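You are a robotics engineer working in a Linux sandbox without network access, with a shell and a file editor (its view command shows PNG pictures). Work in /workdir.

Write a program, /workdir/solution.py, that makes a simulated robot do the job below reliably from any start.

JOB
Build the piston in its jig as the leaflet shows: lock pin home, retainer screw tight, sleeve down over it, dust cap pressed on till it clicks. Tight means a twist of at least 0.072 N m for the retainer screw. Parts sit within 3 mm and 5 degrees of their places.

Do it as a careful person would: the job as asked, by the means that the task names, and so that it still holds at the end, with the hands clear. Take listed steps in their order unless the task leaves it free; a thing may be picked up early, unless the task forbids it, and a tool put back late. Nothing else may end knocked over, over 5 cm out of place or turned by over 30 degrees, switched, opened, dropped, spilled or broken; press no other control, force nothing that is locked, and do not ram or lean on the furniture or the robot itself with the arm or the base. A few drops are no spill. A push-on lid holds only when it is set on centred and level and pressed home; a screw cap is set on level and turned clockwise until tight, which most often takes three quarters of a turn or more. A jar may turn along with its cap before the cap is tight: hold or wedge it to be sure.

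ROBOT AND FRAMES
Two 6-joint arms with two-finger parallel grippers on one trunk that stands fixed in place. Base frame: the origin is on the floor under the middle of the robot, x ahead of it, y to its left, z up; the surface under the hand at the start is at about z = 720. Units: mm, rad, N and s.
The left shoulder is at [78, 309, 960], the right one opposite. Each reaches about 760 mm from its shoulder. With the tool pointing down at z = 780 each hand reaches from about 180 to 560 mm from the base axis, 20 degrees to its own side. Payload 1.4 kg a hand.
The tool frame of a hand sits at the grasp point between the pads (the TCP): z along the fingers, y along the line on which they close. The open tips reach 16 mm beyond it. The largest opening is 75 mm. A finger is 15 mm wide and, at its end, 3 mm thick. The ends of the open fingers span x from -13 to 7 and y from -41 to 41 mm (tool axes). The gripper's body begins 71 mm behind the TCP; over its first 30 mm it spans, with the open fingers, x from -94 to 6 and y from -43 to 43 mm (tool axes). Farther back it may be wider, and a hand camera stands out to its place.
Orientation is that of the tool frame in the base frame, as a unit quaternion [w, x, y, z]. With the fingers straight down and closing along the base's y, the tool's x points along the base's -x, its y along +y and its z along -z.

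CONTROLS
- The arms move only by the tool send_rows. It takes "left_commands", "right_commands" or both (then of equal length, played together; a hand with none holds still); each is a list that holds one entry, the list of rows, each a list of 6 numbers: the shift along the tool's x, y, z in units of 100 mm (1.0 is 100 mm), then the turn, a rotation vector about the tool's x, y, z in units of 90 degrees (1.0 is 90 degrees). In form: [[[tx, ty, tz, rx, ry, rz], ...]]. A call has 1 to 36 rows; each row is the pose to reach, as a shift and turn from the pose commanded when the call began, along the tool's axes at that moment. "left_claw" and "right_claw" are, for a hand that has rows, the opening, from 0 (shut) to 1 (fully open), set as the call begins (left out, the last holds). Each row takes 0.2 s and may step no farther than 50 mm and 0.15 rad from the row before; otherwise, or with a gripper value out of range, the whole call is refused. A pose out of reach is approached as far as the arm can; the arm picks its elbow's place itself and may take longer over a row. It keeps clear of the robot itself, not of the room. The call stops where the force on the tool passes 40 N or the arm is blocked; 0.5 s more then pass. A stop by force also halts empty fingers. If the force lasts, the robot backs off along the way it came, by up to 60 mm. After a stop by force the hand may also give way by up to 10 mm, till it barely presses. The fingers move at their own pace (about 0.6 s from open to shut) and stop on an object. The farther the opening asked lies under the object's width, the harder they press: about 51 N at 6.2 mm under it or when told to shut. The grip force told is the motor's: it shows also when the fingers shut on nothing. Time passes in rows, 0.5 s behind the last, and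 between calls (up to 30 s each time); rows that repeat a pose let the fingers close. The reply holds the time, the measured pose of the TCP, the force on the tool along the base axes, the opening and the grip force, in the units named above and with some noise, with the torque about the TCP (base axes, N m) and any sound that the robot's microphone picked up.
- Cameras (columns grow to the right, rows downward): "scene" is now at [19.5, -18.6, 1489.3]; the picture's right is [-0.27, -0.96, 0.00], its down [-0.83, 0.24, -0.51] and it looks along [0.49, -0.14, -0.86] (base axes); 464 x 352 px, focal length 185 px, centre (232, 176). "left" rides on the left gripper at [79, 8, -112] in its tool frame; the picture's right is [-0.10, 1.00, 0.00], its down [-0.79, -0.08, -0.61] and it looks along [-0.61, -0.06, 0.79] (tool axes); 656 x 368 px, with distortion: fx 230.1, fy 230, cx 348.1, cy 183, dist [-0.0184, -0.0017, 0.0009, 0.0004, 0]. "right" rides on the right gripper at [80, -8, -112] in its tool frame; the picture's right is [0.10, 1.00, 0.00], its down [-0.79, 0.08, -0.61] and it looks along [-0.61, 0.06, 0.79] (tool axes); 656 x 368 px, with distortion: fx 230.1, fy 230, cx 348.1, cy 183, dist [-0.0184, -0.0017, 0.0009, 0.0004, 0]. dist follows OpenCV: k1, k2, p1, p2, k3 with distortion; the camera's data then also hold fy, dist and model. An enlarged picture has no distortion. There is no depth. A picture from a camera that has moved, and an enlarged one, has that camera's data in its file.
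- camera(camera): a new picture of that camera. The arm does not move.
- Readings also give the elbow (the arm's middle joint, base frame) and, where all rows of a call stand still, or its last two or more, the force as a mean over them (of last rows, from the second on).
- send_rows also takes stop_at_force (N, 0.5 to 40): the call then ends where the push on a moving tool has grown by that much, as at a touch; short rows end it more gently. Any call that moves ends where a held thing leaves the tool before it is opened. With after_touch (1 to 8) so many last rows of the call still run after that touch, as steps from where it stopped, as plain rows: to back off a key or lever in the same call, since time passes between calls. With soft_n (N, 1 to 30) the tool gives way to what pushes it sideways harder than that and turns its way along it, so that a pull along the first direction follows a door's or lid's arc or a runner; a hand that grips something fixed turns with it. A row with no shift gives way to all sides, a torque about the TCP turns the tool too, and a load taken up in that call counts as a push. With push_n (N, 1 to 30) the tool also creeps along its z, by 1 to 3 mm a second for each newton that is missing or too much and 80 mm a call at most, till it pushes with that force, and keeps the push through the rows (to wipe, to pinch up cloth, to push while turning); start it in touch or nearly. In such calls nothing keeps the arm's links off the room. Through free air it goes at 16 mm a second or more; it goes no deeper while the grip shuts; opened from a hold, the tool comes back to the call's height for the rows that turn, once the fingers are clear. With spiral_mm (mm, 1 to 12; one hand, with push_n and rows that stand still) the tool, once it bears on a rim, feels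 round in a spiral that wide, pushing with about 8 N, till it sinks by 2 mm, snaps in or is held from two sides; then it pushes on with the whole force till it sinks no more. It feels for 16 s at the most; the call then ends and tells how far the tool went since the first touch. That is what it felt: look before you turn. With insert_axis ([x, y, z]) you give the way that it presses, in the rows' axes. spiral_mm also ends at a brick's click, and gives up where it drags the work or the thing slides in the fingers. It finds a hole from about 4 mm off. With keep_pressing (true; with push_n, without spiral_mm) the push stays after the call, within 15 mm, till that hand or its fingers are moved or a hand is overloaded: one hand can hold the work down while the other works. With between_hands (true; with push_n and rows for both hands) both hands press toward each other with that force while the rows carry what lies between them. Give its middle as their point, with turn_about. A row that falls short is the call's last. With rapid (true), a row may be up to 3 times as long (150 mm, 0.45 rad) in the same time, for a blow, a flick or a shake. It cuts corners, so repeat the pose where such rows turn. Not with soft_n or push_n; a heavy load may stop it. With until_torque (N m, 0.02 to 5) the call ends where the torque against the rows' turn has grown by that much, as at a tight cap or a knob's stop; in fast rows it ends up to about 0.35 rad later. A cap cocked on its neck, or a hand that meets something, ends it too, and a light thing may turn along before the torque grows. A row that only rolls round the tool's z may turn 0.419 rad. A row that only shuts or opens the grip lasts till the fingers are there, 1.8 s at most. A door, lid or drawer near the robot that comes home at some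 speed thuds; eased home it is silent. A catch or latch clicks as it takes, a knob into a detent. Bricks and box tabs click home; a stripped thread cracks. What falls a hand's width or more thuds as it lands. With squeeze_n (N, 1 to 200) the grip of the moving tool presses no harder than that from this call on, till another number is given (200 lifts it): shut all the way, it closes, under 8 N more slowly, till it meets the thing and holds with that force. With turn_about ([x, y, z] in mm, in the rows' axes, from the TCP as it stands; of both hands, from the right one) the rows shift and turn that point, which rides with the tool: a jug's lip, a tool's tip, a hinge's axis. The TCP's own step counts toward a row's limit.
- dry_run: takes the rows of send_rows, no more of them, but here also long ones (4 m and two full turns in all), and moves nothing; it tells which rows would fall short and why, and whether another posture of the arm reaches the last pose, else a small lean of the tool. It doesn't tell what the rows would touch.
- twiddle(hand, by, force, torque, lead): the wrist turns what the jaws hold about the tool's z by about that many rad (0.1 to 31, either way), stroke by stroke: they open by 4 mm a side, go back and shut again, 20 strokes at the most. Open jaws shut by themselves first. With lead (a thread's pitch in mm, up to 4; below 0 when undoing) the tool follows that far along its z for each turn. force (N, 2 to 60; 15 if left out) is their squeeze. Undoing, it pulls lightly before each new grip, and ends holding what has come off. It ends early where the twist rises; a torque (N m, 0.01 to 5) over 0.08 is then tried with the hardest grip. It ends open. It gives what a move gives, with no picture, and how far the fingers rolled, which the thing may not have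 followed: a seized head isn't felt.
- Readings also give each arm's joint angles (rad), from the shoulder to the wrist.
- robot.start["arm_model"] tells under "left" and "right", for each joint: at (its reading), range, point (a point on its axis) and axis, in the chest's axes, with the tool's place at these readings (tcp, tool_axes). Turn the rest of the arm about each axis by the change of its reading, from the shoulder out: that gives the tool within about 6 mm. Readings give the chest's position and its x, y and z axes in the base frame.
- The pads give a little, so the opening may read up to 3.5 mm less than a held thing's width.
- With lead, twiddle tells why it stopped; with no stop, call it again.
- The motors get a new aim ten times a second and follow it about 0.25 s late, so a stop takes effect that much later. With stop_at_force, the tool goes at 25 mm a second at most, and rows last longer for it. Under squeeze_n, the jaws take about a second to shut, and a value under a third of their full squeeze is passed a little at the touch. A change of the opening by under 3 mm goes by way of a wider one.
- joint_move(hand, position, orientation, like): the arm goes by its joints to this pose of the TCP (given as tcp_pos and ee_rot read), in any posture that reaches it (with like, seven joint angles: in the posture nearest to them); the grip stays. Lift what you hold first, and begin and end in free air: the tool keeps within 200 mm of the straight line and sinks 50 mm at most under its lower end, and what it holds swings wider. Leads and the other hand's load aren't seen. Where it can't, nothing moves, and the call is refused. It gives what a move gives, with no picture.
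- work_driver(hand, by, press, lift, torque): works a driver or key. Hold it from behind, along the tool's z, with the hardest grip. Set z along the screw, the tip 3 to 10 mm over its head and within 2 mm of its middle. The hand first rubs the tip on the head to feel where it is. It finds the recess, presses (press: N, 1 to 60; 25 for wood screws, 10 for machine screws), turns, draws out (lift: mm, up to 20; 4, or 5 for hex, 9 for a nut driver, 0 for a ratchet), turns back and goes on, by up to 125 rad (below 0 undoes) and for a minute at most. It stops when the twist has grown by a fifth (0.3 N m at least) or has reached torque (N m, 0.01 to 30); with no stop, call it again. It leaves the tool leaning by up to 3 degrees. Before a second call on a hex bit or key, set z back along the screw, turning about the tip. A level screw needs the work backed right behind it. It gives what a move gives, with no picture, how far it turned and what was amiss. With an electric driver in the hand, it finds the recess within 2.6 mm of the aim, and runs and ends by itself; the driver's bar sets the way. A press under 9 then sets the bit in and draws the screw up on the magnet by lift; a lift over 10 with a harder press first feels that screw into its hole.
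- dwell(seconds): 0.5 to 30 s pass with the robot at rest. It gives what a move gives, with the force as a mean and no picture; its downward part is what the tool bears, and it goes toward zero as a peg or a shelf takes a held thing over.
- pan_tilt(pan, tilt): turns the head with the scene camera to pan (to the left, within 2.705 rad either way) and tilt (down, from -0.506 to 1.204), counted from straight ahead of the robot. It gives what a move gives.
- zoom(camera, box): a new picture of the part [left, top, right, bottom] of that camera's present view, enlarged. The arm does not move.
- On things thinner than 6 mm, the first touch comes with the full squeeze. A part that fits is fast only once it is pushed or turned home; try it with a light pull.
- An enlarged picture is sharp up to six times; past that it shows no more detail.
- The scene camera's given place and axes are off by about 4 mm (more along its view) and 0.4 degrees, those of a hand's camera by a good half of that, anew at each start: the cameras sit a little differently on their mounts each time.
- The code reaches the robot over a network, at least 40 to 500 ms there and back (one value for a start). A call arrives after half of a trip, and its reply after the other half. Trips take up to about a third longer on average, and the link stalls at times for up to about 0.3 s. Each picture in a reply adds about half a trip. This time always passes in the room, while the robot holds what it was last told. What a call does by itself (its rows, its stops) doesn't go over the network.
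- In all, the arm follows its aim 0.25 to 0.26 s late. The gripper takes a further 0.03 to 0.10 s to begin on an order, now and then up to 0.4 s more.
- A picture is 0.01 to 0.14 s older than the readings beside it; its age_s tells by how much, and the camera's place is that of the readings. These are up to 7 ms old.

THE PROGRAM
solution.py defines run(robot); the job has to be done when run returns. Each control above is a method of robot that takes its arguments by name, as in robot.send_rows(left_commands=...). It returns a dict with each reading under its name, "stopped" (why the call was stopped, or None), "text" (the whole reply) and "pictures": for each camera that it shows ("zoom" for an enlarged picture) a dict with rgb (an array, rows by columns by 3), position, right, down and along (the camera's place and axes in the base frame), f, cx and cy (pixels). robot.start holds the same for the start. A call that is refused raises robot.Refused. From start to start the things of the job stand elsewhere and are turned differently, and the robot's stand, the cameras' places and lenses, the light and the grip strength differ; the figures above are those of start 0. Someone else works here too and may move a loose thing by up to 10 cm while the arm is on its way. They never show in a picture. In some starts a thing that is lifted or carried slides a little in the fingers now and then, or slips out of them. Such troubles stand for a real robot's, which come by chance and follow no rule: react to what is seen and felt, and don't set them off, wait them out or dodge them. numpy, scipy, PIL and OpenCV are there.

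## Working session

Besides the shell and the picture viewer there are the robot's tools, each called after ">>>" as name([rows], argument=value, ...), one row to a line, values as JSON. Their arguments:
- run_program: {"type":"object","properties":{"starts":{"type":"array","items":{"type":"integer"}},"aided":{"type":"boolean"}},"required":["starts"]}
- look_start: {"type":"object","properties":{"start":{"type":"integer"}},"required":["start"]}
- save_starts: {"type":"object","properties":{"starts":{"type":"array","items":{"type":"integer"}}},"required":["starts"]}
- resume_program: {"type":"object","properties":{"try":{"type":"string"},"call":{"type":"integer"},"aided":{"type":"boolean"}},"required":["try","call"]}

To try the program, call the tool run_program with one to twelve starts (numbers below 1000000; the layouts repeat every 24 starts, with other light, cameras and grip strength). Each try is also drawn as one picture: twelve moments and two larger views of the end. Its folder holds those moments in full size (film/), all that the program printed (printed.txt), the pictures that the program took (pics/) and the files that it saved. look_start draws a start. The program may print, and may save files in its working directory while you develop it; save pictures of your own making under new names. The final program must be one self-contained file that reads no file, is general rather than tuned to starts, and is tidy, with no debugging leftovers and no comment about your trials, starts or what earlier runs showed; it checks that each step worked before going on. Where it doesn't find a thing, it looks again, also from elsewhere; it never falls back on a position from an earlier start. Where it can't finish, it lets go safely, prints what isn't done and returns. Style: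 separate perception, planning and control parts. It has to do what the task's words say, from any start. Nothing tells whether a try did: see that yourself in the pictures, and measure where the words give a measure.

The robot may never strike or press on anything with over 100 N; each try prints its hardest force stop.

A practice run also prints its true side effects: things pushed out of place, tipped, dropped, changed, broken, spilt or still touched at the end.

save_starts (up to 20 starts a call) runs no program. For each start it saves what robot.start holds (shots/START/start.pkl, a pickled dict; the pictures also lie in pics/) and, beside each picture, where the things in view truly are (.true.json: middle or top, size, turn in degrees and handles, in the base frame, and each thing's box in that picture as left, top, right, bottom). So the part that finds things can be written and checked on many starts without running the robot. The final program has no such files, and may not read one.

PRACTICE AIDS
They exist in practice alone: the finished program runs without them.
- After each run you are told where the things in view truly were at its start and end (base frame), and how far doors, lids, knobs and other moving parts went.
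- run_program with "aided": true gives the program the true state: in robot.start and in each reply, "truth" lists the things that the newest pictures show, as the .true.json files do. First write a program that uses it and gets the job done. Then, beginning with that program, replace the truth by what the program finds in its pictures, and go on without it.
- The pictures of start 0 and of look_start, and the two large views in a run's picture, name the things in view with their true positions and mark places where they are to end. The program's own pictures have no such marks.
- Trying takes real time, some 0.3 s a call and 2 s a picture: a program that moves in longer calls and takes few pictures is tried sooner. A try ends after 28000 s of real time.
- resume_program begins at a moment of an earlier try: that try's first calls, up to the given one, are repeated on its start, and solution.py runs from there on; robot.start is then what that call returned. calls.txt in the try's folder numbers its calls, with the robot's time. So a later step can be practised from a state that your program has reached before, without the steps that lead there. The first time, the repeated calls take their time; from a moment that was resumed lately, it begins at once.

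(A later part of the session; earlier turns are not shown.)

```bash
cd /workdir; cat src/30_vision.py src/31_find.py
```

```text
# ======================================================================================================
# Perception
# ======================================================================================================

# colour: typical RGB, spread of the hue, spread of the brightness (both on a log scale)
COLOURS = {
    "mat": ((51, 83, 63), 0.09, 0.8),
    "orange": ((135, 72, 40), 0.2, 0.6),
    "blue": ((52, 60, 78), 0.12, 0.7),
    "red": ((145, 25, 30), 0.3, 0.7),
    "brown": ((72, 48, 30), 0.15, 0.6),
    "yellow": ((165, 125, 12), 0.3, 0.7),
    "white": ((165, 163, 160), 0.1, 0.3),
    "grey": ((120, 121, 121), 0.1, 0.45),
    "dark": ((44, 46, 46), 0.1, 0.5),
}
WAYS = 12
CHANNEL = {name: WAYS + i for i, name in enumerate([*COLOURS, "metal"])}


def log_colour(rgb):
    level = np.log(np.asarray(rgb, np.float32) + 25)
    brightness = level.mean(-1, keepdims=True)
    return brightness, level - brightness


def likeness(rgb, colour):
    """How much each pixel looks like that colour, from 0 to 1."""
    if colour == "metal":
        return 1 - likeness(rgb, "mat") - np.minimum(likeness(rgb, "red"), 1 - likeness(rgb, "mat"))
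    typical, hue_spread, spread = COLOURS[colour]
    (brightness, hue), (level, shade) = log_colour(rgb), log_colour(typical)
    return np.exp(-0.5 * (((hue - shade) ** 2).sum(-1) / hue_spread ** 2 + ((brightness - level)[..., 0] / spread) ** 2))


class View:
    """An undistorted picture and the pose of its camera (x right, y down, z ahead)."""

    def __init__(self, rgb, focal, centre, pose):
        self.rgb, self.focal, self.centre, self.pose = rgb, focal, np.array(centre) - 0.5, pose
        self.size = np.array(rgb.shape[1::-1])
        brightness, hue = log_colour(cv2.GaussianBlur(rgb.astype(np.float32), (0, 0), 0.9))
        self.image = np.ascontiguousarray(brightness + 2 * hue)
        self.screens = []
        self.maps = {}

    @property
    def eye(self):
        return self.pose[:3, 3]

    def pixels(self, local):
        return self.centre + self.focal * local[..., :2] / np.maximum(local[..., 2:], 1)

    def project(self, points):
        return self.pixels((points - self.eye) @ self.pose[:3, :3])

    def inside(self, uv, border=2):
        return ((uv > border) & (uv < self.size - 1 - border)).all(-1)

    def depth(self, points):
        return (points - self.eye) @ self.pose[:3, 2]

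    def ray(self, uv):
        flat = (np.asarray(uv, float) - self.centre) / self.focal
        return unit(flat @ self.pose[:3, :2].T + self.pose[:3, 2])

    def at_height(self, uv, z):
        ray = self.ray(uv)
        return self.eye + ray * (z - self.eye[2]) / np.minimum(ray[..., 2:], -0.02)

    def around(self, point, radius):
        """The part of the picture that shows a ball; None if it is out of sight."""
        uv, half = self.project(point), radius * self.focal / max(self.depth(point), radius)
        low, high = np.maximum(uv - half, 0).astype(int), np.minimum(uv + half, self.size).astype(int)
        if self.depth(point) < 30 or (high - low).min() < 16:
            return None
        part = View(self.rgb[low[1]:high[1], low[0]:high[0]], self.focal, self.centre + 0.5 - low, self.pose)
        part.screens = [(shape, T) for shape, T in self.screens if part.silhouette([(shape, T)], 4).any()]
        return part

    def screened(self, points, but=None):
        hidden = np.zeros(len(points), bool)
        for shape, T in self.screens:
            if shape is not but:
                back = inv(T)
                hidden |= shape.hides(place(back, self.eye), place(back, points))
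        return hidden

    def silhouette(self, things, scale=1):
        mask = np.zeros(np.round(self.size[::-1] / scale).astype(int), np.uint8)
        for shape, T in things:
            for hull in shape.hulls:
                corners = place(T, hull.corners)
                if self.depth(corners).min() > 5:
                    outline = np.clip(self.project(corners) / scale, -9999, 9999).round().astype(np.int32)
                    cv2.fillConvexPoly(mask, cv2.convexHull(outline), 1)
        return mask

    def outline(self, shape, T):
        """The edge points of a shape that face the camera: point, pixel, normal, weight, and whether in sight."""
        M = inv(self.pose) @ T
        eye = inv(M)[:3, 3]
        rows = shape.edges(eye)
        local = place(M, rows[:, :3])
        uv = self.pixels(local)
        run = self.pixels(local + 0.1 * rows[:, 3:6] @ M[:3, :3].T) - uv
        keep = (rows[:, 6] > 0) & (local[:, 2] > 20) & (norm(run, axis=1) * local[:, 2] / self.focal > 0.02)
        keep &= ~shape.hides(eye, rows[:, :3])
        points, uv = rows[keep, :3], uv[keep]
        in_sight = self.inside(uv) & ~self.screened(place(T, points), shape)
        return points, uv, unit(run[keep, ::-1]) * [-1, 1], rows[keep, 6], in_sight

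    def spots(self, shape, T):
        """The pixels and colours of the coloured surfaces that are in sight."""
        points = place(T, shape.spots)
        uv = self.project(points)
        keep = ~shape.hides(place(inv(T), self.eye), shape.spots) & self.inside(uv) & ~self.screened(points, shape)
        return uv[keep], np.array(shape.spot_colours, str)[keep]

    def seek(self, uv, normals, reach):
        """For each pixel: how far along its normal the likeliest edge lies, and how strong it is."""
        steps = np.arange(-np.ceil(reach) - 2, np.ceil(reach) + 2.1, 0.5)
        profile = 0
        for aside in (-1.5, 0, 1.5):
            at = (uv + aside * normals[:, ::-1] * [1, -1])[:, None] + steps[:, None] * normals[:, None]
            profile += cv2.remap(self.image, at.astype(np.float32), None, cv2.INTER_LINEAR, None, cv2.BORDER_REPLICATE)
        slope = norm(profile[:, 2:] - profile[:, :-2], axis=2) / 3
        before, middle, after, steps = slope[:, :-2], slope[:, 1:-1], slope[:, 2:], steps[2:-2]
        merit = np.sqrt(np.minimum(middle, 0.25)) * np.exp(-(steps / reach) ** 2) * (middle >= after) * (middle > before)
        best = np.arange(len(uv)), merit.argmax(1)
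        a, b, c = before[best], middle[best], after[best]
        between_steps = np.clip(0.5 * (a - c) / np.minimum(a - 2 * b + c, -1e-9), -0.5, 0.5)
        return steps[best[1]] + 0.5 * between_steps, b * (merit[best] > 0)

    def evidence(self, scale):
        """Coarse maps, one for edges of each direction and one for each colour."""
        if scale not in self.maps:
            size = tuple(np.round(self.size / scale).astype(int))
            image, rgb = (cv2.resize(a, size, interpolation=cv2.INTER_AREA) for a in (self.image, self.rgb))
            gx, gy = cv2.Sobel(image, -1, 1, 0) / 8, cv2.Sobel(image, -1, 0, 1) / 8
            xx, yy, xy = (gx * gx).sum(2), (gy * gy).sum(2), (gx * gy).sum(2)
            maps = []
            for a in np.arange(WAYS) * np.pi / WAYS:
                across = np.maximum(np.cos(a) ** 2 * xx + np.sin(a) ** 2 * yy + np.sin(2 * a) * xy, 0)
                clean = np.maximum(np.sqrt(across) - np.sqrt(np.maximum(xx + yy - across, 0)), 0)
                maps.append(cv2.dilate(np.float32(clean / (clean + 0.04)), np.ones((2, 2), np.uint8)))
            self.maps[scale] = np.array(maps + [likeness(rgb, colour) for colour in CHANNEL], np.float32)
        return self.maps[scale]


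def slide(view, shape, poses, reach, level=False, spare=()):
    """Slides each pose across the picture by up to reach mm to where it matches best; the best come first.

    With level, a pose keeps its height. The silhouettes of the things in spare count for little.
    """
    middle = shape.skin.mean(0)
    density = view.focal / max(np.median(view.depth(place(poses, middle))), 30)
    scale = int(np.clip(round(density * shape.gap * 0.8), 1, 8))
    span = int(np.ceil(min(reach * density / scale, 60)))
    maps = view.evidence(scale)
    if spare:
        maps = maps * (1 - 0.8 * cv2.dilate(view.silhouette(spare, scale), np.ones((3, 3)))).astype(np.float32)
    pad = 2 * span + 1
    maps = np.pad(maps, ((0, 0), (pad, pad), (pad, pad)), constant_values=0.15)
    windows = np.lib.stride_tricks.sliding_window_view(maps, (pad, pad), (1, 2))
    found = []
    for T in poses:
        _, uv, normals, weights, in_sight = view.outline(shape, T)
        spots, colours = view.spots(shape, T)
        if in_sight.sum() < 10:
            continue
        unseen = weights[~in_sight].sum() / weights.sum()
        some = np.flatnonzero(in_sight)[::1 + in_sight.sum() // 160]
        channels = np.r_[np.round(bearing(normals[some]) * WAYS / np.pi) % WAYS, [CHANNEL[c] for c in colours]]
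        shares = np.r_[weights[some] / weights[some].sum(), np.full(len(spots), 0.35 / max(len(spots), 1))]
        cells = np.round((np.vstack([uv[some], spots]) + 0.5) / scale).astype(int) + span + 1
        scores = np.tensordot(shares.astype(np.float32), windows[channels.astype(int), cells[:, 1], cells[:, 0]], 1)
        centre = place(T, middle)
        pixel = view.project(centre) + (np.array(np.unravel_index(scores.argmax(), scores.shape)[::-1]) - span) * scale
        goal = view.at_height(pixel, centre[2]) if level else view.eye + view.ray(pixel) * norm(centre - view.eye)
        found.append((scores.max() * (1 - 0.4 * unseen), shift(goal - centre) @ T))
    return [T for _, T in sorted(found, key=lambda item: -item[0])]


def belief(T, shifts, turns, middle=(0, 0, 0), axes=HERE):
    """What is known of a pose, as the information on its twist, from its spreads along and about the given axes."""
    to_axes = adjoint(frame(axes[:3, :3].T @ T[:3, :3]) @ shift(-np.asarray(middle)))
    return to_axes.T @ np.diag(np.r_[shifts * np.ones(3), turns * np.ones(3)] ** -2.0) @ to_axes


NEAR, WIDE = (8, 6, 4, 3, 2.5, 2), (14, 11, 8, 6, 4, 3, 2.5, 2)


class Fit:
    """A shape drawn onto the edges of one or more views: its pose, how well it matches, and how sure that is."""

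    def __init__(self, views, shape, T, prior, reaches=NEAR, anchor=None):
        anchor = T if anchor is None else anchor
        self.information = np.zeros((6, 6))
        for reach in reaches:
            matches = [m for m in (self.match(view, shape, T, reach) for view in views) if m]
            for _ in range(2):
                terms = [self.normal_equations(T, reach, *m) for m in matches]
                self.information = sum((t[0] for t in terms), np.zeros((6, 6)))
                pull = sum(t[1] for t in terms) - prior @ untwist(inv(anchor) @ T)
                T = T @ twist(np.linalg.solve(self.information + prior, pull))
        self.pose = T
        verdicts = np.array([self.judge(view, shape, T) for view in views])
        (self.edges, self.colour, self.seen), self.worst = verdicts.mean(0), verdicts[:, 0].min()
        self.score = self.edges * (0.4 + 0.6 * self.colour) * (0.6 + 0.4 * self.seen)

    @staticmethod
    def match(view, shape, T, reach):
        points, uv, normals, weights, ok = view.outline(shape, T)
        if ok.sum() >= 5:
            offsets, strength = view.seek(uv[ok], normals[ok], reach)
            weights = weights[ok] * strength / (strength + 0.04)
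            return view, points[ok], uv[ok] + offsets[:, None] * normals[ok], normals[ok], weights

    @staticmethod
    def normal_equations(T, reach, view, points, pixels, normals, weights):
        M = inv(view.pose) @ T
        local = place(M, points)
        miss = ((pixels - view.pixels(local)) * normals).sum(1)
        lever = np.c_[normals, -(normals * local[:, :2]).sum(1) / local[:, 2]] * view.focal / local[:, 2:] @ M[:3, :3]
        J = np.c_[lever, np.cross(points, lever)]
        weights = 0.25 * weights / (1 + (miss / (0.35 * reach)) ** 2) ** 2
        return J.T @ (J * weights[:, None]), J.T @ (weights * miss)

    @staticmethod
    def judge(view, shape, T):
        """The share of edges that are there, of colours that are right, and of the outline that is in sight."""
        _, uv, normals, weights, ok = view.outline(shape, T)
        if ok.sum() < 10:
            return 0, 0, 0
        offsets, strength = view.seek(uv[ok], normals[ok], 2.5)
        slack = np.clip(0.2 * view.focal / view.depth(T[:3, 3]), 0.7, 1.5)
        edges = np.average(strength / (strength + 0.02) * np.exp(-0.5 * (offsets / slack) ** 2), weights=weights[ok])
        spots, colours = view.spots(shape, T)
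        rgb = view.rgb[tuple(spots.round().astype(int).T[::-1])]
        right = [np.minimum(1, 2 * likeness(rgb[colours == c], c)).sum() for c in set(colours)]
        return edges, (sum(right) + 0.5) / (len(spots) + 1), weights[ok].sum() / weights.sum()
AREA = np.array([[190, -560], [770, 450]])


def coloured_spots(view, kind, spare):
    """Spots on the table where the thing's colour shows outside the things in spare, the richest first."""
    mask = np.uint8(likeness(cv2.GaussianBlur(view.rgb, (0, 0), 0.7), kind.colour) > (0.75 if kind.colour == "metal" else 0.5))
    mask &= 1 - cv2.dilate(view.silhouette(spare), np.ones((5, 5)))
    mask = cv2.morphologyEx(mask, cv2.MORPH_OPEN, np.ones((2, 2)))
    if kind.colour == "metal":
        _, labels, sizes, centres = cv2.connectedComponentsWithStats(mask)
        across = np.maximum(sizes[:, 2], sizes[:, 3]) * view.depth(view.at_height(centres, TABLE)) / view.focal
        mask &= (across < 2 * kind.radius + 90)[labels]
    height = TABLE + place(kind.rests[0], kind.middle)[2]
    points = view.at_height(np.argwhere(mask)[:, ::-1], height)
    points = points[((points[:, :2] > AREA[0]) & (points[:, :2] < AREA[1])).all(1)]
    areas = (view.depth(points) / view.focal) ** 2
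    spots = []
    while len(points) and len(spots) < 12:
        cells = np.unique(points[:, :2] // kind.radius, axis=0, return_inverse=True)[1]
        spot = points[cells == np.bincount(cells, areas).argmax()].mean(0)
        for _ in range(3):
            near = norm(points - spot, axis=1) < 1.1 * kind.radius
            spot = points[near].mean(0)
        if areas[near].sum() > 0.08 * kind.radius ** 2:
            spots.append(spot)
        points, areas = points[~near], areas[~near]
    return spots


def settle_on(view, kind, poses, reach, spare=(), height=1.5):
    """The best fit of a thing that lies near one of the poses, or None."""
    middle = place(poses[0], kind.middle)
    view = view.around(middle, kind.radius + reach + 10)
    best = None
    if view is not None:
        for T in slide(view, kind.shape, poses, reach, True, spare)[:4]:
            lean = 0.012 if abs(T[2, 2]) > 0.99 else 0.12
            prior = belief(T, np.array([8, 8, height]), np.array([lean, lean, 0.15]), kind.middle)
            fit = Fit([view], kind.shape, T, prior, WIDE if view.focal > 3 * view.depth(middle) else NEAR)
            if best is None or fit.score > best.score:
                best = fit
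    return best


def stands_free(view, shape, T):
    """The share of a thing's surroundings in the picture that is bare mat or a known thing."""
    own = view.silhouette([(shape, T)])
    around = cv2.dilate(own, np.ones((15, 15))) > cv2.dilate(own, np.ones((7, 7)))
    known = cv2.dilate(view.silhouette(view.screens), np.ones((7, 7)))[around]
    return np.mean((likeness(view.rgb[around], "mat") > 0.3) | (known > 0)) if around.any() else 0


def find(view, kind, spare, rests=None):
    """The places in a view where a thing may lie, as fits, the likeliest first."""
    fits = []
    for spot in coloured_spots(view, kind, spare):
        for rest in rests or kind.rests:
            fit = settle_on(view, kind, kind.lying(rest, spot, kind.headings(rest)), max(8, 0.7 * kind.radius), spare)
            if fit:
                fit.score *= min(1, 0.1 + 1.2 * stands_free(view, kind.shape, fit.pose))
                fits.append(fit)
        if fits and max(f.score for f in fits) > 0.58 and kind.radius > 20:
            break
    distinct = []
    for fit in sorted(fits, key=lambda f: -f.score):
        middle = place(fit.pose, kind.middle)
        if fit.score > kind.least and all(norm(middle - place(f.pose, kind.middle)) > 15 for f in distinct):
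            distinct.append(fit)
    return distinct


def find_leaflet(view):
    """The leaflet as a block that leans on its lower edge, and its pose; None if it is not in the picture."""
    brightness, hue = log_colour(view.rgb)
    paper = np.uint8((brightness[..., 0] > np.log(115)) & (norm(hue, axis=2) < 0.2))
    table = np.zeros_like(paper)
    corners = np.array([[x, y, TABLE] for x, y in ((550, -560), (850, -560), (850, 520), (550, 520))])
    cv2.fillConvexPoly(table, view.project(corners).round().astype(np.int32), 1)
    paper = cv2.morphologyEx(paper & table, cv2.MORPH_CLOSE, np.ones((5, 5)))
    for outline in sorted(cv2.findContours(paper, cv2.RETR_EXTERNAL, cv2.CHAIN_APPROX_NONE)[0], key=cv2.contourArea)[:-5:-1]:
        corners = view.at_height(cv2.approxPolyDP(cv2.convexHull(outline), 4, True)[:, 0], TABLE)
        for a, b in sorted(zip(corners, np.roll(corners, 1, 0)), key=lambda side: side[0][0] + side[1][0]):
            if abs(a[1] - b[1]) > max(220, 2 * abs(a[0] - b[0])):
                half = norm(a - b) / 2 + 10
                shape = Shape(30)
                shape.block([-6, -half, -5], [40, half, 300])
                heading = bearing(np.cross((a - b) * np.sign(a[1] - b[1]), Z))
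                return shape, shift((a + b) / 2) @ spin(Z, heading) @ spin(Y, 0.1)
    return None
```

```bash
cd /workdir; cat src/32_eyes.py src/40_planner.py
```

```text
class Eyes:
    """Takes the pictures and turns them into views of the bench."""

    def __init__(self, robot, bench, arms):
        self.robot, self.bench, self.arms = robot, bench, arms
        self.head = None
        self.refuted = []

    def screens(self):
        """All that can stand in a camera's way."""
        hands = [(hand_shape(round(arm.width)), arm.tool) for arm in self.arms]
        loads = [(self.bench.shapes[arm.load], arm.tool @ arm.grip) for arm in self.arms if arm.load]
        return self.bench.things() + hands + loads

    def zoom(self, camera, box):
        return self.robot.zoom(camera=camera, box=[int(round(b)) for b in box])["pictures"]["zoom"]

    def face_bench(self, pan):
        self.robot.pan_tilt(pan=pan, tilt=1.0)
        picture = self.robot.camera(camera="scene")["pictures"]["scene"]
        self.head = View(picture["rgb"], picture["f"], (picture["cx"], picture["cy"]), camera_pose(picture))

    def overview(self, columns):
        """The bench as the head sees it, put together from enlarged pictures."""
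        uv = self.head.project(np.array([[x, y, TABLE] for x in AREA[:, 0] for y in AREA[:, 1]]))
        top, bottom = self.head.project(np.array([[700, 0, TABLE + 170], [AREA[0, 0], 0, TABLE]]))[:, 1]
        width = int(np.ceil(0.88 * np.ptp(uv[:, 0]) / columns / 29)) * 29
        height = width * 22 // 29
        rows = int(np.ceil((bottom - top) / height - 0.25))
        left, top = int(uv[:, 0].mean() - columns * width / 2), int(min(top, (top + bottom - rows * height) / 2 + 4))
        tiles = [[self.zoom("scene", [u, v, u + width, v + height]) for u in left + width * np.arange(columns)]
                 for v in top + height * np.arange(rows)]
        first = tiles[0][0]
        rgb = np.vstack([np.hstack([tile["rgb"] for tile in row]) for row in tiles])
        return View(rgb, first["f"], (first["cx"], first["cy"]), self.head.pose)

    def survey(self, names):
        """Looks for the things anew with the head's camera; gives the view."""
        view = self.overview(3)
        leaflet = find_leaflet(view)
        if leaflet and "leaflet" not in self.bench.poses:
            self.bench.add("leaflet", *leaflet)
        self.pick_out(view, names)
        self.bench.turn_board()
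        return view

    def pick_out(self, view, names):
        """Finds the things in a view; places where a closer look has shown none count for less."""
        bench = self.bench
        for name in names:
            bench.poses.pop(name, None)
        for name in names:
            kind, view.screens = KINDS[name], self.screens()
            spare = [thing for thing in view.screens if thing[0] is not bench.shapes["board"] or name not in PEDESTALS]
            fits = find(view, kind, spare)
            for fit, (refuted, point) in itertools.product(fits, self.refuted):
                if refuted == name and norm(place(fit.pose, kind.middle) - point) < 15:
                    fit.score *= 0.6
            best = max(fits, key=lambda f: f.score, default=None)
            if best and best.score > kind.least:
                bench.poses[name] = best.pose

    def refute(self, name):
        """Notes that a thing is not where it was believed to be."""
        self.refuted.append((name, self.bench.middle(name)))
        del self.bench.poses[name]

    def look(self, arm, centre, radius):
        """An enlarged view of a ball from a hand's camera."""
        pose, lens = arm.camera, arm.lens
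        local = place(inv(pose), centre)
        if local[2] < 0.3 * norm(local):
            raise Trouble(f"the {arm.side} camera does not face what it should see")
        middle = np.array([lens["cx"], lens["cy"]]) + lens["f"] * local[:2] / local[2]
        half = lens["size"] * np.clip(lens["f"] * radius * norm(local) / local[2] ** 2 / lens["size"][1], 1 / 12, 0.5)
        middle = np.clip(middle, half, lens["size"] - half)
        picture = self.zoom(arm.side, np.r_[middle - half, middle + half])
        arm.read_camera(picture)
        view = View(picture["rgb"], picture["f"], (picture["cx"], picture["cy"]), arm.camera)
        view.screens = self.screens()
        return view

    def fit_mount(self, arm):
        """Finds where the camera sits on the hand from its picture of the open fingers."""
        fingers, mount = hand_shape(round(arm.width)), arm.model.mount
        view = self.look(arm, place(arm.tool, [0, 0, 4]), 36)
        view.pose, view.screens = mount, []
        fits = [Fit([view], fingers, T, belief(T, 2, 0.004, mount[:3, 3])) for T in slide(view, fingers, HERE[None], 7)]
        if fits and fits[0].edges > 0.3:
            arm.model.mount = inv(fits[0].pose) @ mount
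        return bool(fits) and fits[0].edges > 0.3

    def sight_jig(self, arm, reach):
        """Teaches the arm's model with one picture of the jig, which may show up to reach mm off its place."""
        shape, jig = self.bench.shapes["jig"], self.bench.poses["jig"]
        view = self.look(arm, place(jig, 35 * Z), 72 + reach)
        turned = shift(jig[:3, 3]) @ spin(view.pose[:3, 2], np.array([0, -1, 1]) * reach * 0.1 * DEG) @ frame(jig[:3, :3])
        fits = [Fit([view], shape, T, belief(T, 15, 0.1), WIDE)
                for T in slide(view, shape, turned, reach)[:2]]
        fit = max(fits, key=lambda f: f.score, default=None)
        if fit is None or fit.edges < 0.42:
            return False
        arm.model.learn(arm.posture, jig @ inv(fit.pose) @ view.pose, jig, fit.information)
        return True

    def register(self, arm, view):
        """Sets a view, and the arm that took it, true on the jig."""
        shape, jig = self.bench.shapes["jig"], self.bench.poses["jig"]
        turn = adjoint(frame(jig[:3, :3].T))
        prior = np.linalg.inv(turn @ arm.model.doubt(arm.posture, jig[:3, 3], 3) @ turn.T)
        fits = [Fit([view], shape, jig, prior)]
        if fits[0].edges < 0.55:
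            fits += [Fit([view], shape, T, prior, anchor=jig) for T in slide(view, shape, jig[None], 14)]
        fit = max(fits, key=lambda f: f.edges)
        if fit.edges < 0.35:
            raise Trouble(f"the {arm.side} camera does not make out the jig")
        view.pose = jig @ inv(fit.pose) @ view.pose
        arm.model.set_true(arm.posture, view.pose @ inv(arm.model.mount))
        view.screens = self.screens()
        return fit

    def examine(self, arm, name, reach=12.0):
        """Finds a loose thing anew in a hand's picture, within reach of where it is believed to lie."""
        kind, T, middle = KINDS[name], self.bench.poses[name], self.bench.middle(name)
        view = self.look(arm, middle, kind.radius + reach)
        turns = np.arange(-21, 22, 3) * DEG if len(kind.headings(T)) > 1 else np.zeros(1)
        fits = [settle_on(view, kind, shift(middle) @ spin(Z, turns) @ shift(-middle) @ T, reach, height=4)]
        if not fits[0] or fits[0].score < 0.55:
            fits += [settle_on(view, kind, kind.lying(rest, middle, kind.headings(rest)), reach, height=4)
                     for rest in kind.rests]
        fit = max(filter(None, fits), key=lambda f: f.score, default=None)
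        if fit is None or fit.score < 0.3:
            return False
        sunk = shift((middle - place(fit.pose, kind.middle)) * Z)
        arm.model.set_true(arm.posture, sunk @ arm.tool)
        self.bench.poses[name] = sunk @ fit.pose
        return True

    def fit_load(self, arm, views, shifts, turns):
        """Fits what a hand holds; it may have slid, or turned about the line between the pads."""
        shape, T = self.bench.shapes[arm.load], arm.tool @ arm.grip
        pinch = place(inv(arm.grip), 9 * Z)

        def fit_from(start):
            return Fit(views, shape, start, belief(start, shifts, turns, pinch, arm.tool), WIDE)

        def merit(fit):
            return fit.score - 0.4 / len(views) ** 2 * angle_between(fit.pose[:3, 2], T[:3, 2])

        fits = [fit_from(T)]
        if fits[0].worst < 0.42 or len(views) == 1:
            pivots = arm.tool @ shift(9 * Z) @ spin(Y, np.arange(-30, 31, 3) * DEG) @ shift(-9 * Z) @ arm.grip
            fits += [fit_from(start) for view in views for start in slide(view, shape, pivots, 8)[:3]]
        return max(fits, key=merit)

    def check_grip(self, arm):
        """Measures how a part sits in the hand."""
        kind = KINDS[arm.load]
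        view = self.look(arm, place(arm.tool @ arm.grip, kind.middle), kind.radius + 6)
        fit = self.fit_load(arm, [view], np.array([2.5, 0.7, 2.5]), np.array([0.04, 0.08, 0.04]))
        if fit.edges > 0.3:
            arm.grip = inv(arm.tool) @ fit.pose
        return fit.edges > 0.3

    def set_true(self, arm, toward=None):
        """Sets an arm true on a picture of the jig, which reaches out toward a point; gives whether that worked."""
        jig = place(self.bench.poses["jig"], 35 * Z)
        toward = jig if toward is None else toward
        try:
            self.register(arm, self.look(arm, (jig + toward) / 2, 60 + norm(jig - toward) / 2))
        except Trouble:
            return False
        return True

    def views_of(self, arms, point, radius):
        """Views of a ball near the jig from the hands that can be set true on the jig."""
        views = [self.look(arm, point, radius) for arm in arms if self.set_true(arm, point)]
        if not views:
            raise Trouble("no camera makes out the jig")
        for view in views:
            view.screens = self.screens()
        return views

    def fit_seated(self, name, views):
        """Refines the place of a part that is known to sit level in its seat."""
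        T = self.bench.poses[name]
        fit = Fit(views, self.bench.shapes[name], T, belief(T, np.array([0.5, 0.5, 0.15]), np.array([0.002, 0.002, 0.01])))
        if fit.edges > 0.4:
            self.bench.poses[name] = fit.pose
        return fit

    def inspect(self, arms, part):
        """Measures a part that is believed to be at or near its seat; forgets its place if it is not there."""
        kind, T, seat = KINDS[part.name], self.bench.poses[part.name], self.bench.seat(part)
        views = self.views_of(arms, place(T, part.shown), min(kind.radius, 35) + 10)
        starts = [T, seat @ spin(Z, bearing((inv(seat) @ T)[:3, 0]))]
        starts += [start for view in views for start in slide(view, kind.shape, T[None], 8)]
        fit = max((Fit(views, kind.shape, start, belief(start, 1.5, 0.03), WIDE) for start in starts), key=lambda f: f.score)
        if fit.score > 0.22:
            self.bench.poses[part.name] = fit.pose
        else:
            del self.bench.poses[part.name]
        return fit

    def gauge_screw(self, arms):
        """Where the screw's seat is now, and how high its head stands over it."""
        bench, screw = self.bench, PARTS["screw"]
        views = self.views_of(arms, bench.seat(screw)[:3, 3], 30)
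        T = bench.poses["retainer"]
        starts = [T] + [start for view in views for start in slide(view, bench.shapes["retainer"], T[None], 5, True)]
        prior = belief(T, np.array([2, 2, 0.4]), 0.01)
        fit = max((Fit(views, bench.shapes["retainer"], start, prior) for start in starts), key=lambda f: f.edges)
        seat = shift(place(fit.pose if fit.edges > 0.35 else T, screw.seat[:3, 3]))
        prior = belief(seat, np.array([0.2, 0.2, 1]), 0.01)
        fit = max((Fit(views, bench.shapes["screw"], shift(height * Z) @ seat, prior) for height in np.arange(0, 6, 0.8)),
                  key=lambda f: f.edges)
        if fit.edges < 0.25:
            raise Trouble("the screw is not to be seen in its hole")
        bench.poses["screw"] = fit.pose
        return seat, (fit.pose - seat)[2, 3]

    def measure(self, arm, observers, part):
        """Measures where a held part is, and the thing that it goes onto, from two sides."""
        T, kind = arm.tool @ arm.grip, KINDS[part.name]
        size = min(kind.radius, 45)
        views = self.views_of([arm, *observers], place(T, part.tip + unit(kind.middle - part.tip) * 0.5 * size), size + 16)
        if part.on != "jig":
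            self.fit_seated(part.on, views)
        fit = self.fit_load(arm, views, 1.5, 0.04)
        if fit.edges < 0.3:
            raise Trouble(f"the {part.name} is not to be seen in the hand")
        arm.grip = inv(arm.tool) @ fit.pose
# ======================================================================================================
# Planning
# ======================================================================================================

LEVERS = np.array([500, 500, 400, 280, 280, 170])
ROOM = [Prism(shift([0, 0, 700]), [165, 450, 200]), Prism(shift([0, 0, 1200]), [60, 60, 400], 60),
        Prism(shift([900, 0, 900]), [100, 900, 400])]
FAR = 60.0


class Planner:
    """Finds postures and ways that keep the arms clear of the things, of the room and of each other."""

    def __init__(self, bench, arms):
        self.bench, self.arms = bench, arms
        self.random = np.random.default_rng(0)

    def other(self, arm):
        return next(a for a in self.arms if a is not arm)

    def load_balls(self, arm):
        if arm.load is None:
            return np.zeros((0, 4))
        skin = place(arm.grip, self.bench.shapes[arm.load].skin)
        return np.c_[skin, np.ones(len(skin))][::1 + len(skin) // 60]

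    def taken_up_by(self, arm):
        """The balls that cover an arm where it is and where it is about to go."""
        spots, sizes = arm.model.balls(np.array([arm.posture, *arm.reserved]), arm.width, self.load_balls(arm))
        return spots.reshape(-1, 3), np.tile(sizes, len(spots))

    def clearance(self, arm, q, opening=None, extra=None, but=(), alone=False):
        """For each posture, the least distance of arm, hand and load from all but the things in but (up to FAR)."""
        q = np.atleast_2d(q)
        least = np.full(len(q), -FAR)
        ok = self.within_range(arm, q)
        if ok.any():
            centres, radii = arm.model.balls(q[ok], arm.width if opening is None else opening,
                                             self.load_balls(arm) if extra is None else extra)
            gaps = np.minimum(centres[..., 2] - TABLE - radii, FAR)
            radii = np.broadcast_to(radii, gaps.shape)
            squares = (centres ** 2).sum(-1)
            for prism in self.bench.prisms(but) + ROOM:
                middle = prism.pose[:3, 3]
                near = squares - 2 * centres @ middle + middle @ middle < (norm(prism.half) + radii + gaps) ** 2
                near[:, :3] = False
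                if near.any():
                    gaps[near] = np.minimum(gaps[near], prism.distance(centres[near]) - radii[near])
            least[ok] = gaps.min(1)
            if not alone:
                spots, sizes = self.taken_up_by(self.other(arm))
                apart = np.sqrt(abs(squares[..., None] - 2 * centres @ spots.T + (spots ** 2).sum(1)))
                least[ok] = np.minimum(least[ok], (apart - sizes - radii[..., None]).min((1, 2)) - 10)
        return least

    @staticmethod
    def within_range(arm, q, slack=0.04):
        return arm.kinematics.slack(q) > slack

    def route(self, arm, goal, margin=25.0):
        """Postures that lead to the goal; close to both ends the margin shrinks to what is there."""
        ends = np.array([arm.posture, goal])
        poses, room = arm.model.tool(ends), self.clearance(arm, ends)
        nodes = np.vstack([ends, self.stopovers(arm, poses, margin)])
        lengths = norm((nodes[:, None] - nodes) * LEVERS, axis=2) + 30
        checked = set()
        for _ in range(150):
            total, previous = dijkstra(lengths, indices=0, return_predecessors=True)
            if total[1] > 1e6:
                break
            stops = [1]
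            while stops[0]:
                stops.insert(0, previous[stops[0]])
            for a, b in zip(stops, stops[1:]):
                if (a, b) not in checked:
                    q = np.linspace(nodes[a], nodes[b], int(lengths[a, b] / 14) + 2)
                    away = norm(arm.model.tool(q)[:, None, :3, 3] - poses[:, :3, 3], axis=2)
                    if (self.clearance(arm, q) < np.minimum(margin, (room - 1.5 + 0.25 * away).min(1))).any():
                        lengths[a, b] = lengths[b, a] = 1e7
                        break
                    checked.add((a, b))
            else:
                return nodes[stops[1:]]
        if margin > 15:
            return self.route(arm, goal, 14.0)
        raise Trouble(f"no free way for the {arm.side} arm")

    def stopovers(self, arm, ends, margin):
        """Free postures above and behind both ends of a way, and scattered between them."""
        random, count = self.random, 150
        inward = unit((arm.kinematics.base - ends[:, :3, 3]) * [1, 1, 0])
        near = [shift(up * Z + back * inward[i]) @ ends[i] for i in (0, 1) for up, back in
                ((30, 0), (60, 0), (110, 0), (180, 0), (40, 40), (90, 60), (160, 90), (0, 60), (30, 130))]
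        near += [T @ shift(-back * Z) for T in ends for back in (40, 90)]
        poses = between(ends[0], ends[1], count - 1)
        poses[:, :3, :3] = rotation(np.outer(random.normal(0, 0.4, count), Z)) @ poses[:, :3, :3]
        poses[:, :3, 3] += random.normal(0, 90, (count, 3)) + 60 * Z + 70 * inward.mean(0)
        q = arm.model.solve(np.vstack([near, poses]), 1)
        needed = np.r_[np.full(len(near), min(margin, 8)), np.full(count, margin + 5)]
        return q[self.clearance(arm, q) > needed][:70]

    def viewpoints(self, arm, target, distances, margin=25.0, lift=(12, 26), but=(), count=1500):
        """Free postures, and their cameras' places, from which the hand's camera sees a target past its fingers."""
        random = self.random
        wrist = random.uniform([-1.5, -1.0, -1.9], [0.3, 1.0, 1.9], (count, 3))
        R = spin(Z, bearing(target - arm.kinematics.base)) @ spin(Y, wrist[:, 0]) @ spin(X, wrist[:, 1]) @ spin(Z, wrist[:, 2]) @ DOWN
        aside, up = random.uniform(-0.3, 0.3, count), random.uniform(*lift, count) * DEG
        seen_at = unit(np.c_[aside, -np.tan(up), np.ones(count)]) * random.uniform(*distances, (count, 1))
        q = arm.model.solve(shift(target) @ R @ shift(-place(arm.model.mount, seen_at)), 1)
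        q = q[self.within_range(arm, q, 0.1)]
        q = q[self.clearance(arm, q) > margin]
        eyes = (arm.model.tool(q) @ arm.model.mount)[:, :3, 3]
        clear = self.in_sight(arm, eyes, target, but)
        return q[clear], eyes[clear]

    def lookout(self, arm, target, but):
        """A posture from which a hand sees the target from low down and across the other hand's line of sight."""
        across = bearing(self.other(arm).camera[:3, 3] - target)
        for margin in (30, 18):
            q, eyes = self.viewpoints(arm, target, (165, 260), margin, but=but, count=3000)
            if len(q):
                way = unit(eyes - target)
                cost = 2 * np.cos(bearing(way) - across) ** 2 + 6 * (way[:, 2] - 0.42) ** 2 + norm(eyes - target, axis=1) / 120
                cost += 2 * np.maximum(way[:, 0] - 0.2, 0) + 0.15 / arm.kinematics.slack(q)
                return q[cost.argmin()]
        return None

    def overlook(self, target):
        """The hand, and its posture, that sees a spot on the table most nearly from above; None for both if there is none."""
        best = (0.4, None, None)
        for arm in self.arms:
            q, eyes = self.viewpoints(arm, target, (220, 330), 35)
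            steep = unit(eyes - target)[:, 2] - 0.03 / arm.kinematics.slack(q)
            if len(q) and steep.max() > best[0]:
                best = steep.max(), arm, q[steep.argmax()]
        return best[1:]

    def in_sight(self, arm, eyes, target, but=(), beam=6.0):
        """From which of the eyes neither a thing nor the other arm stands before the target."""
        ways = unit(eyes - target)
        lines = target + ways[:, None] * np.arange(12, 150, 8)[:, None]
        clear = np.ones(len(eyes), bool)
        for prism in self.bench.prisms(but):
            clear &= prism.distance(lines).min(1) > 2
        other = self.other(arm)
        spots, sizes = other.model.balls(other.posture, other.width)
        along = np.clip(ways @ (spots - target).T, 0, norm(eyes - target, axis=1)[:, None])
        gaps = norm(target + along[..., None] * ways[:, None] - spots, axis=2) - sizes
        return clear & ((gaps > np.minimum(beam, 0.2 * along)) | (along < 4)).all(1)
```

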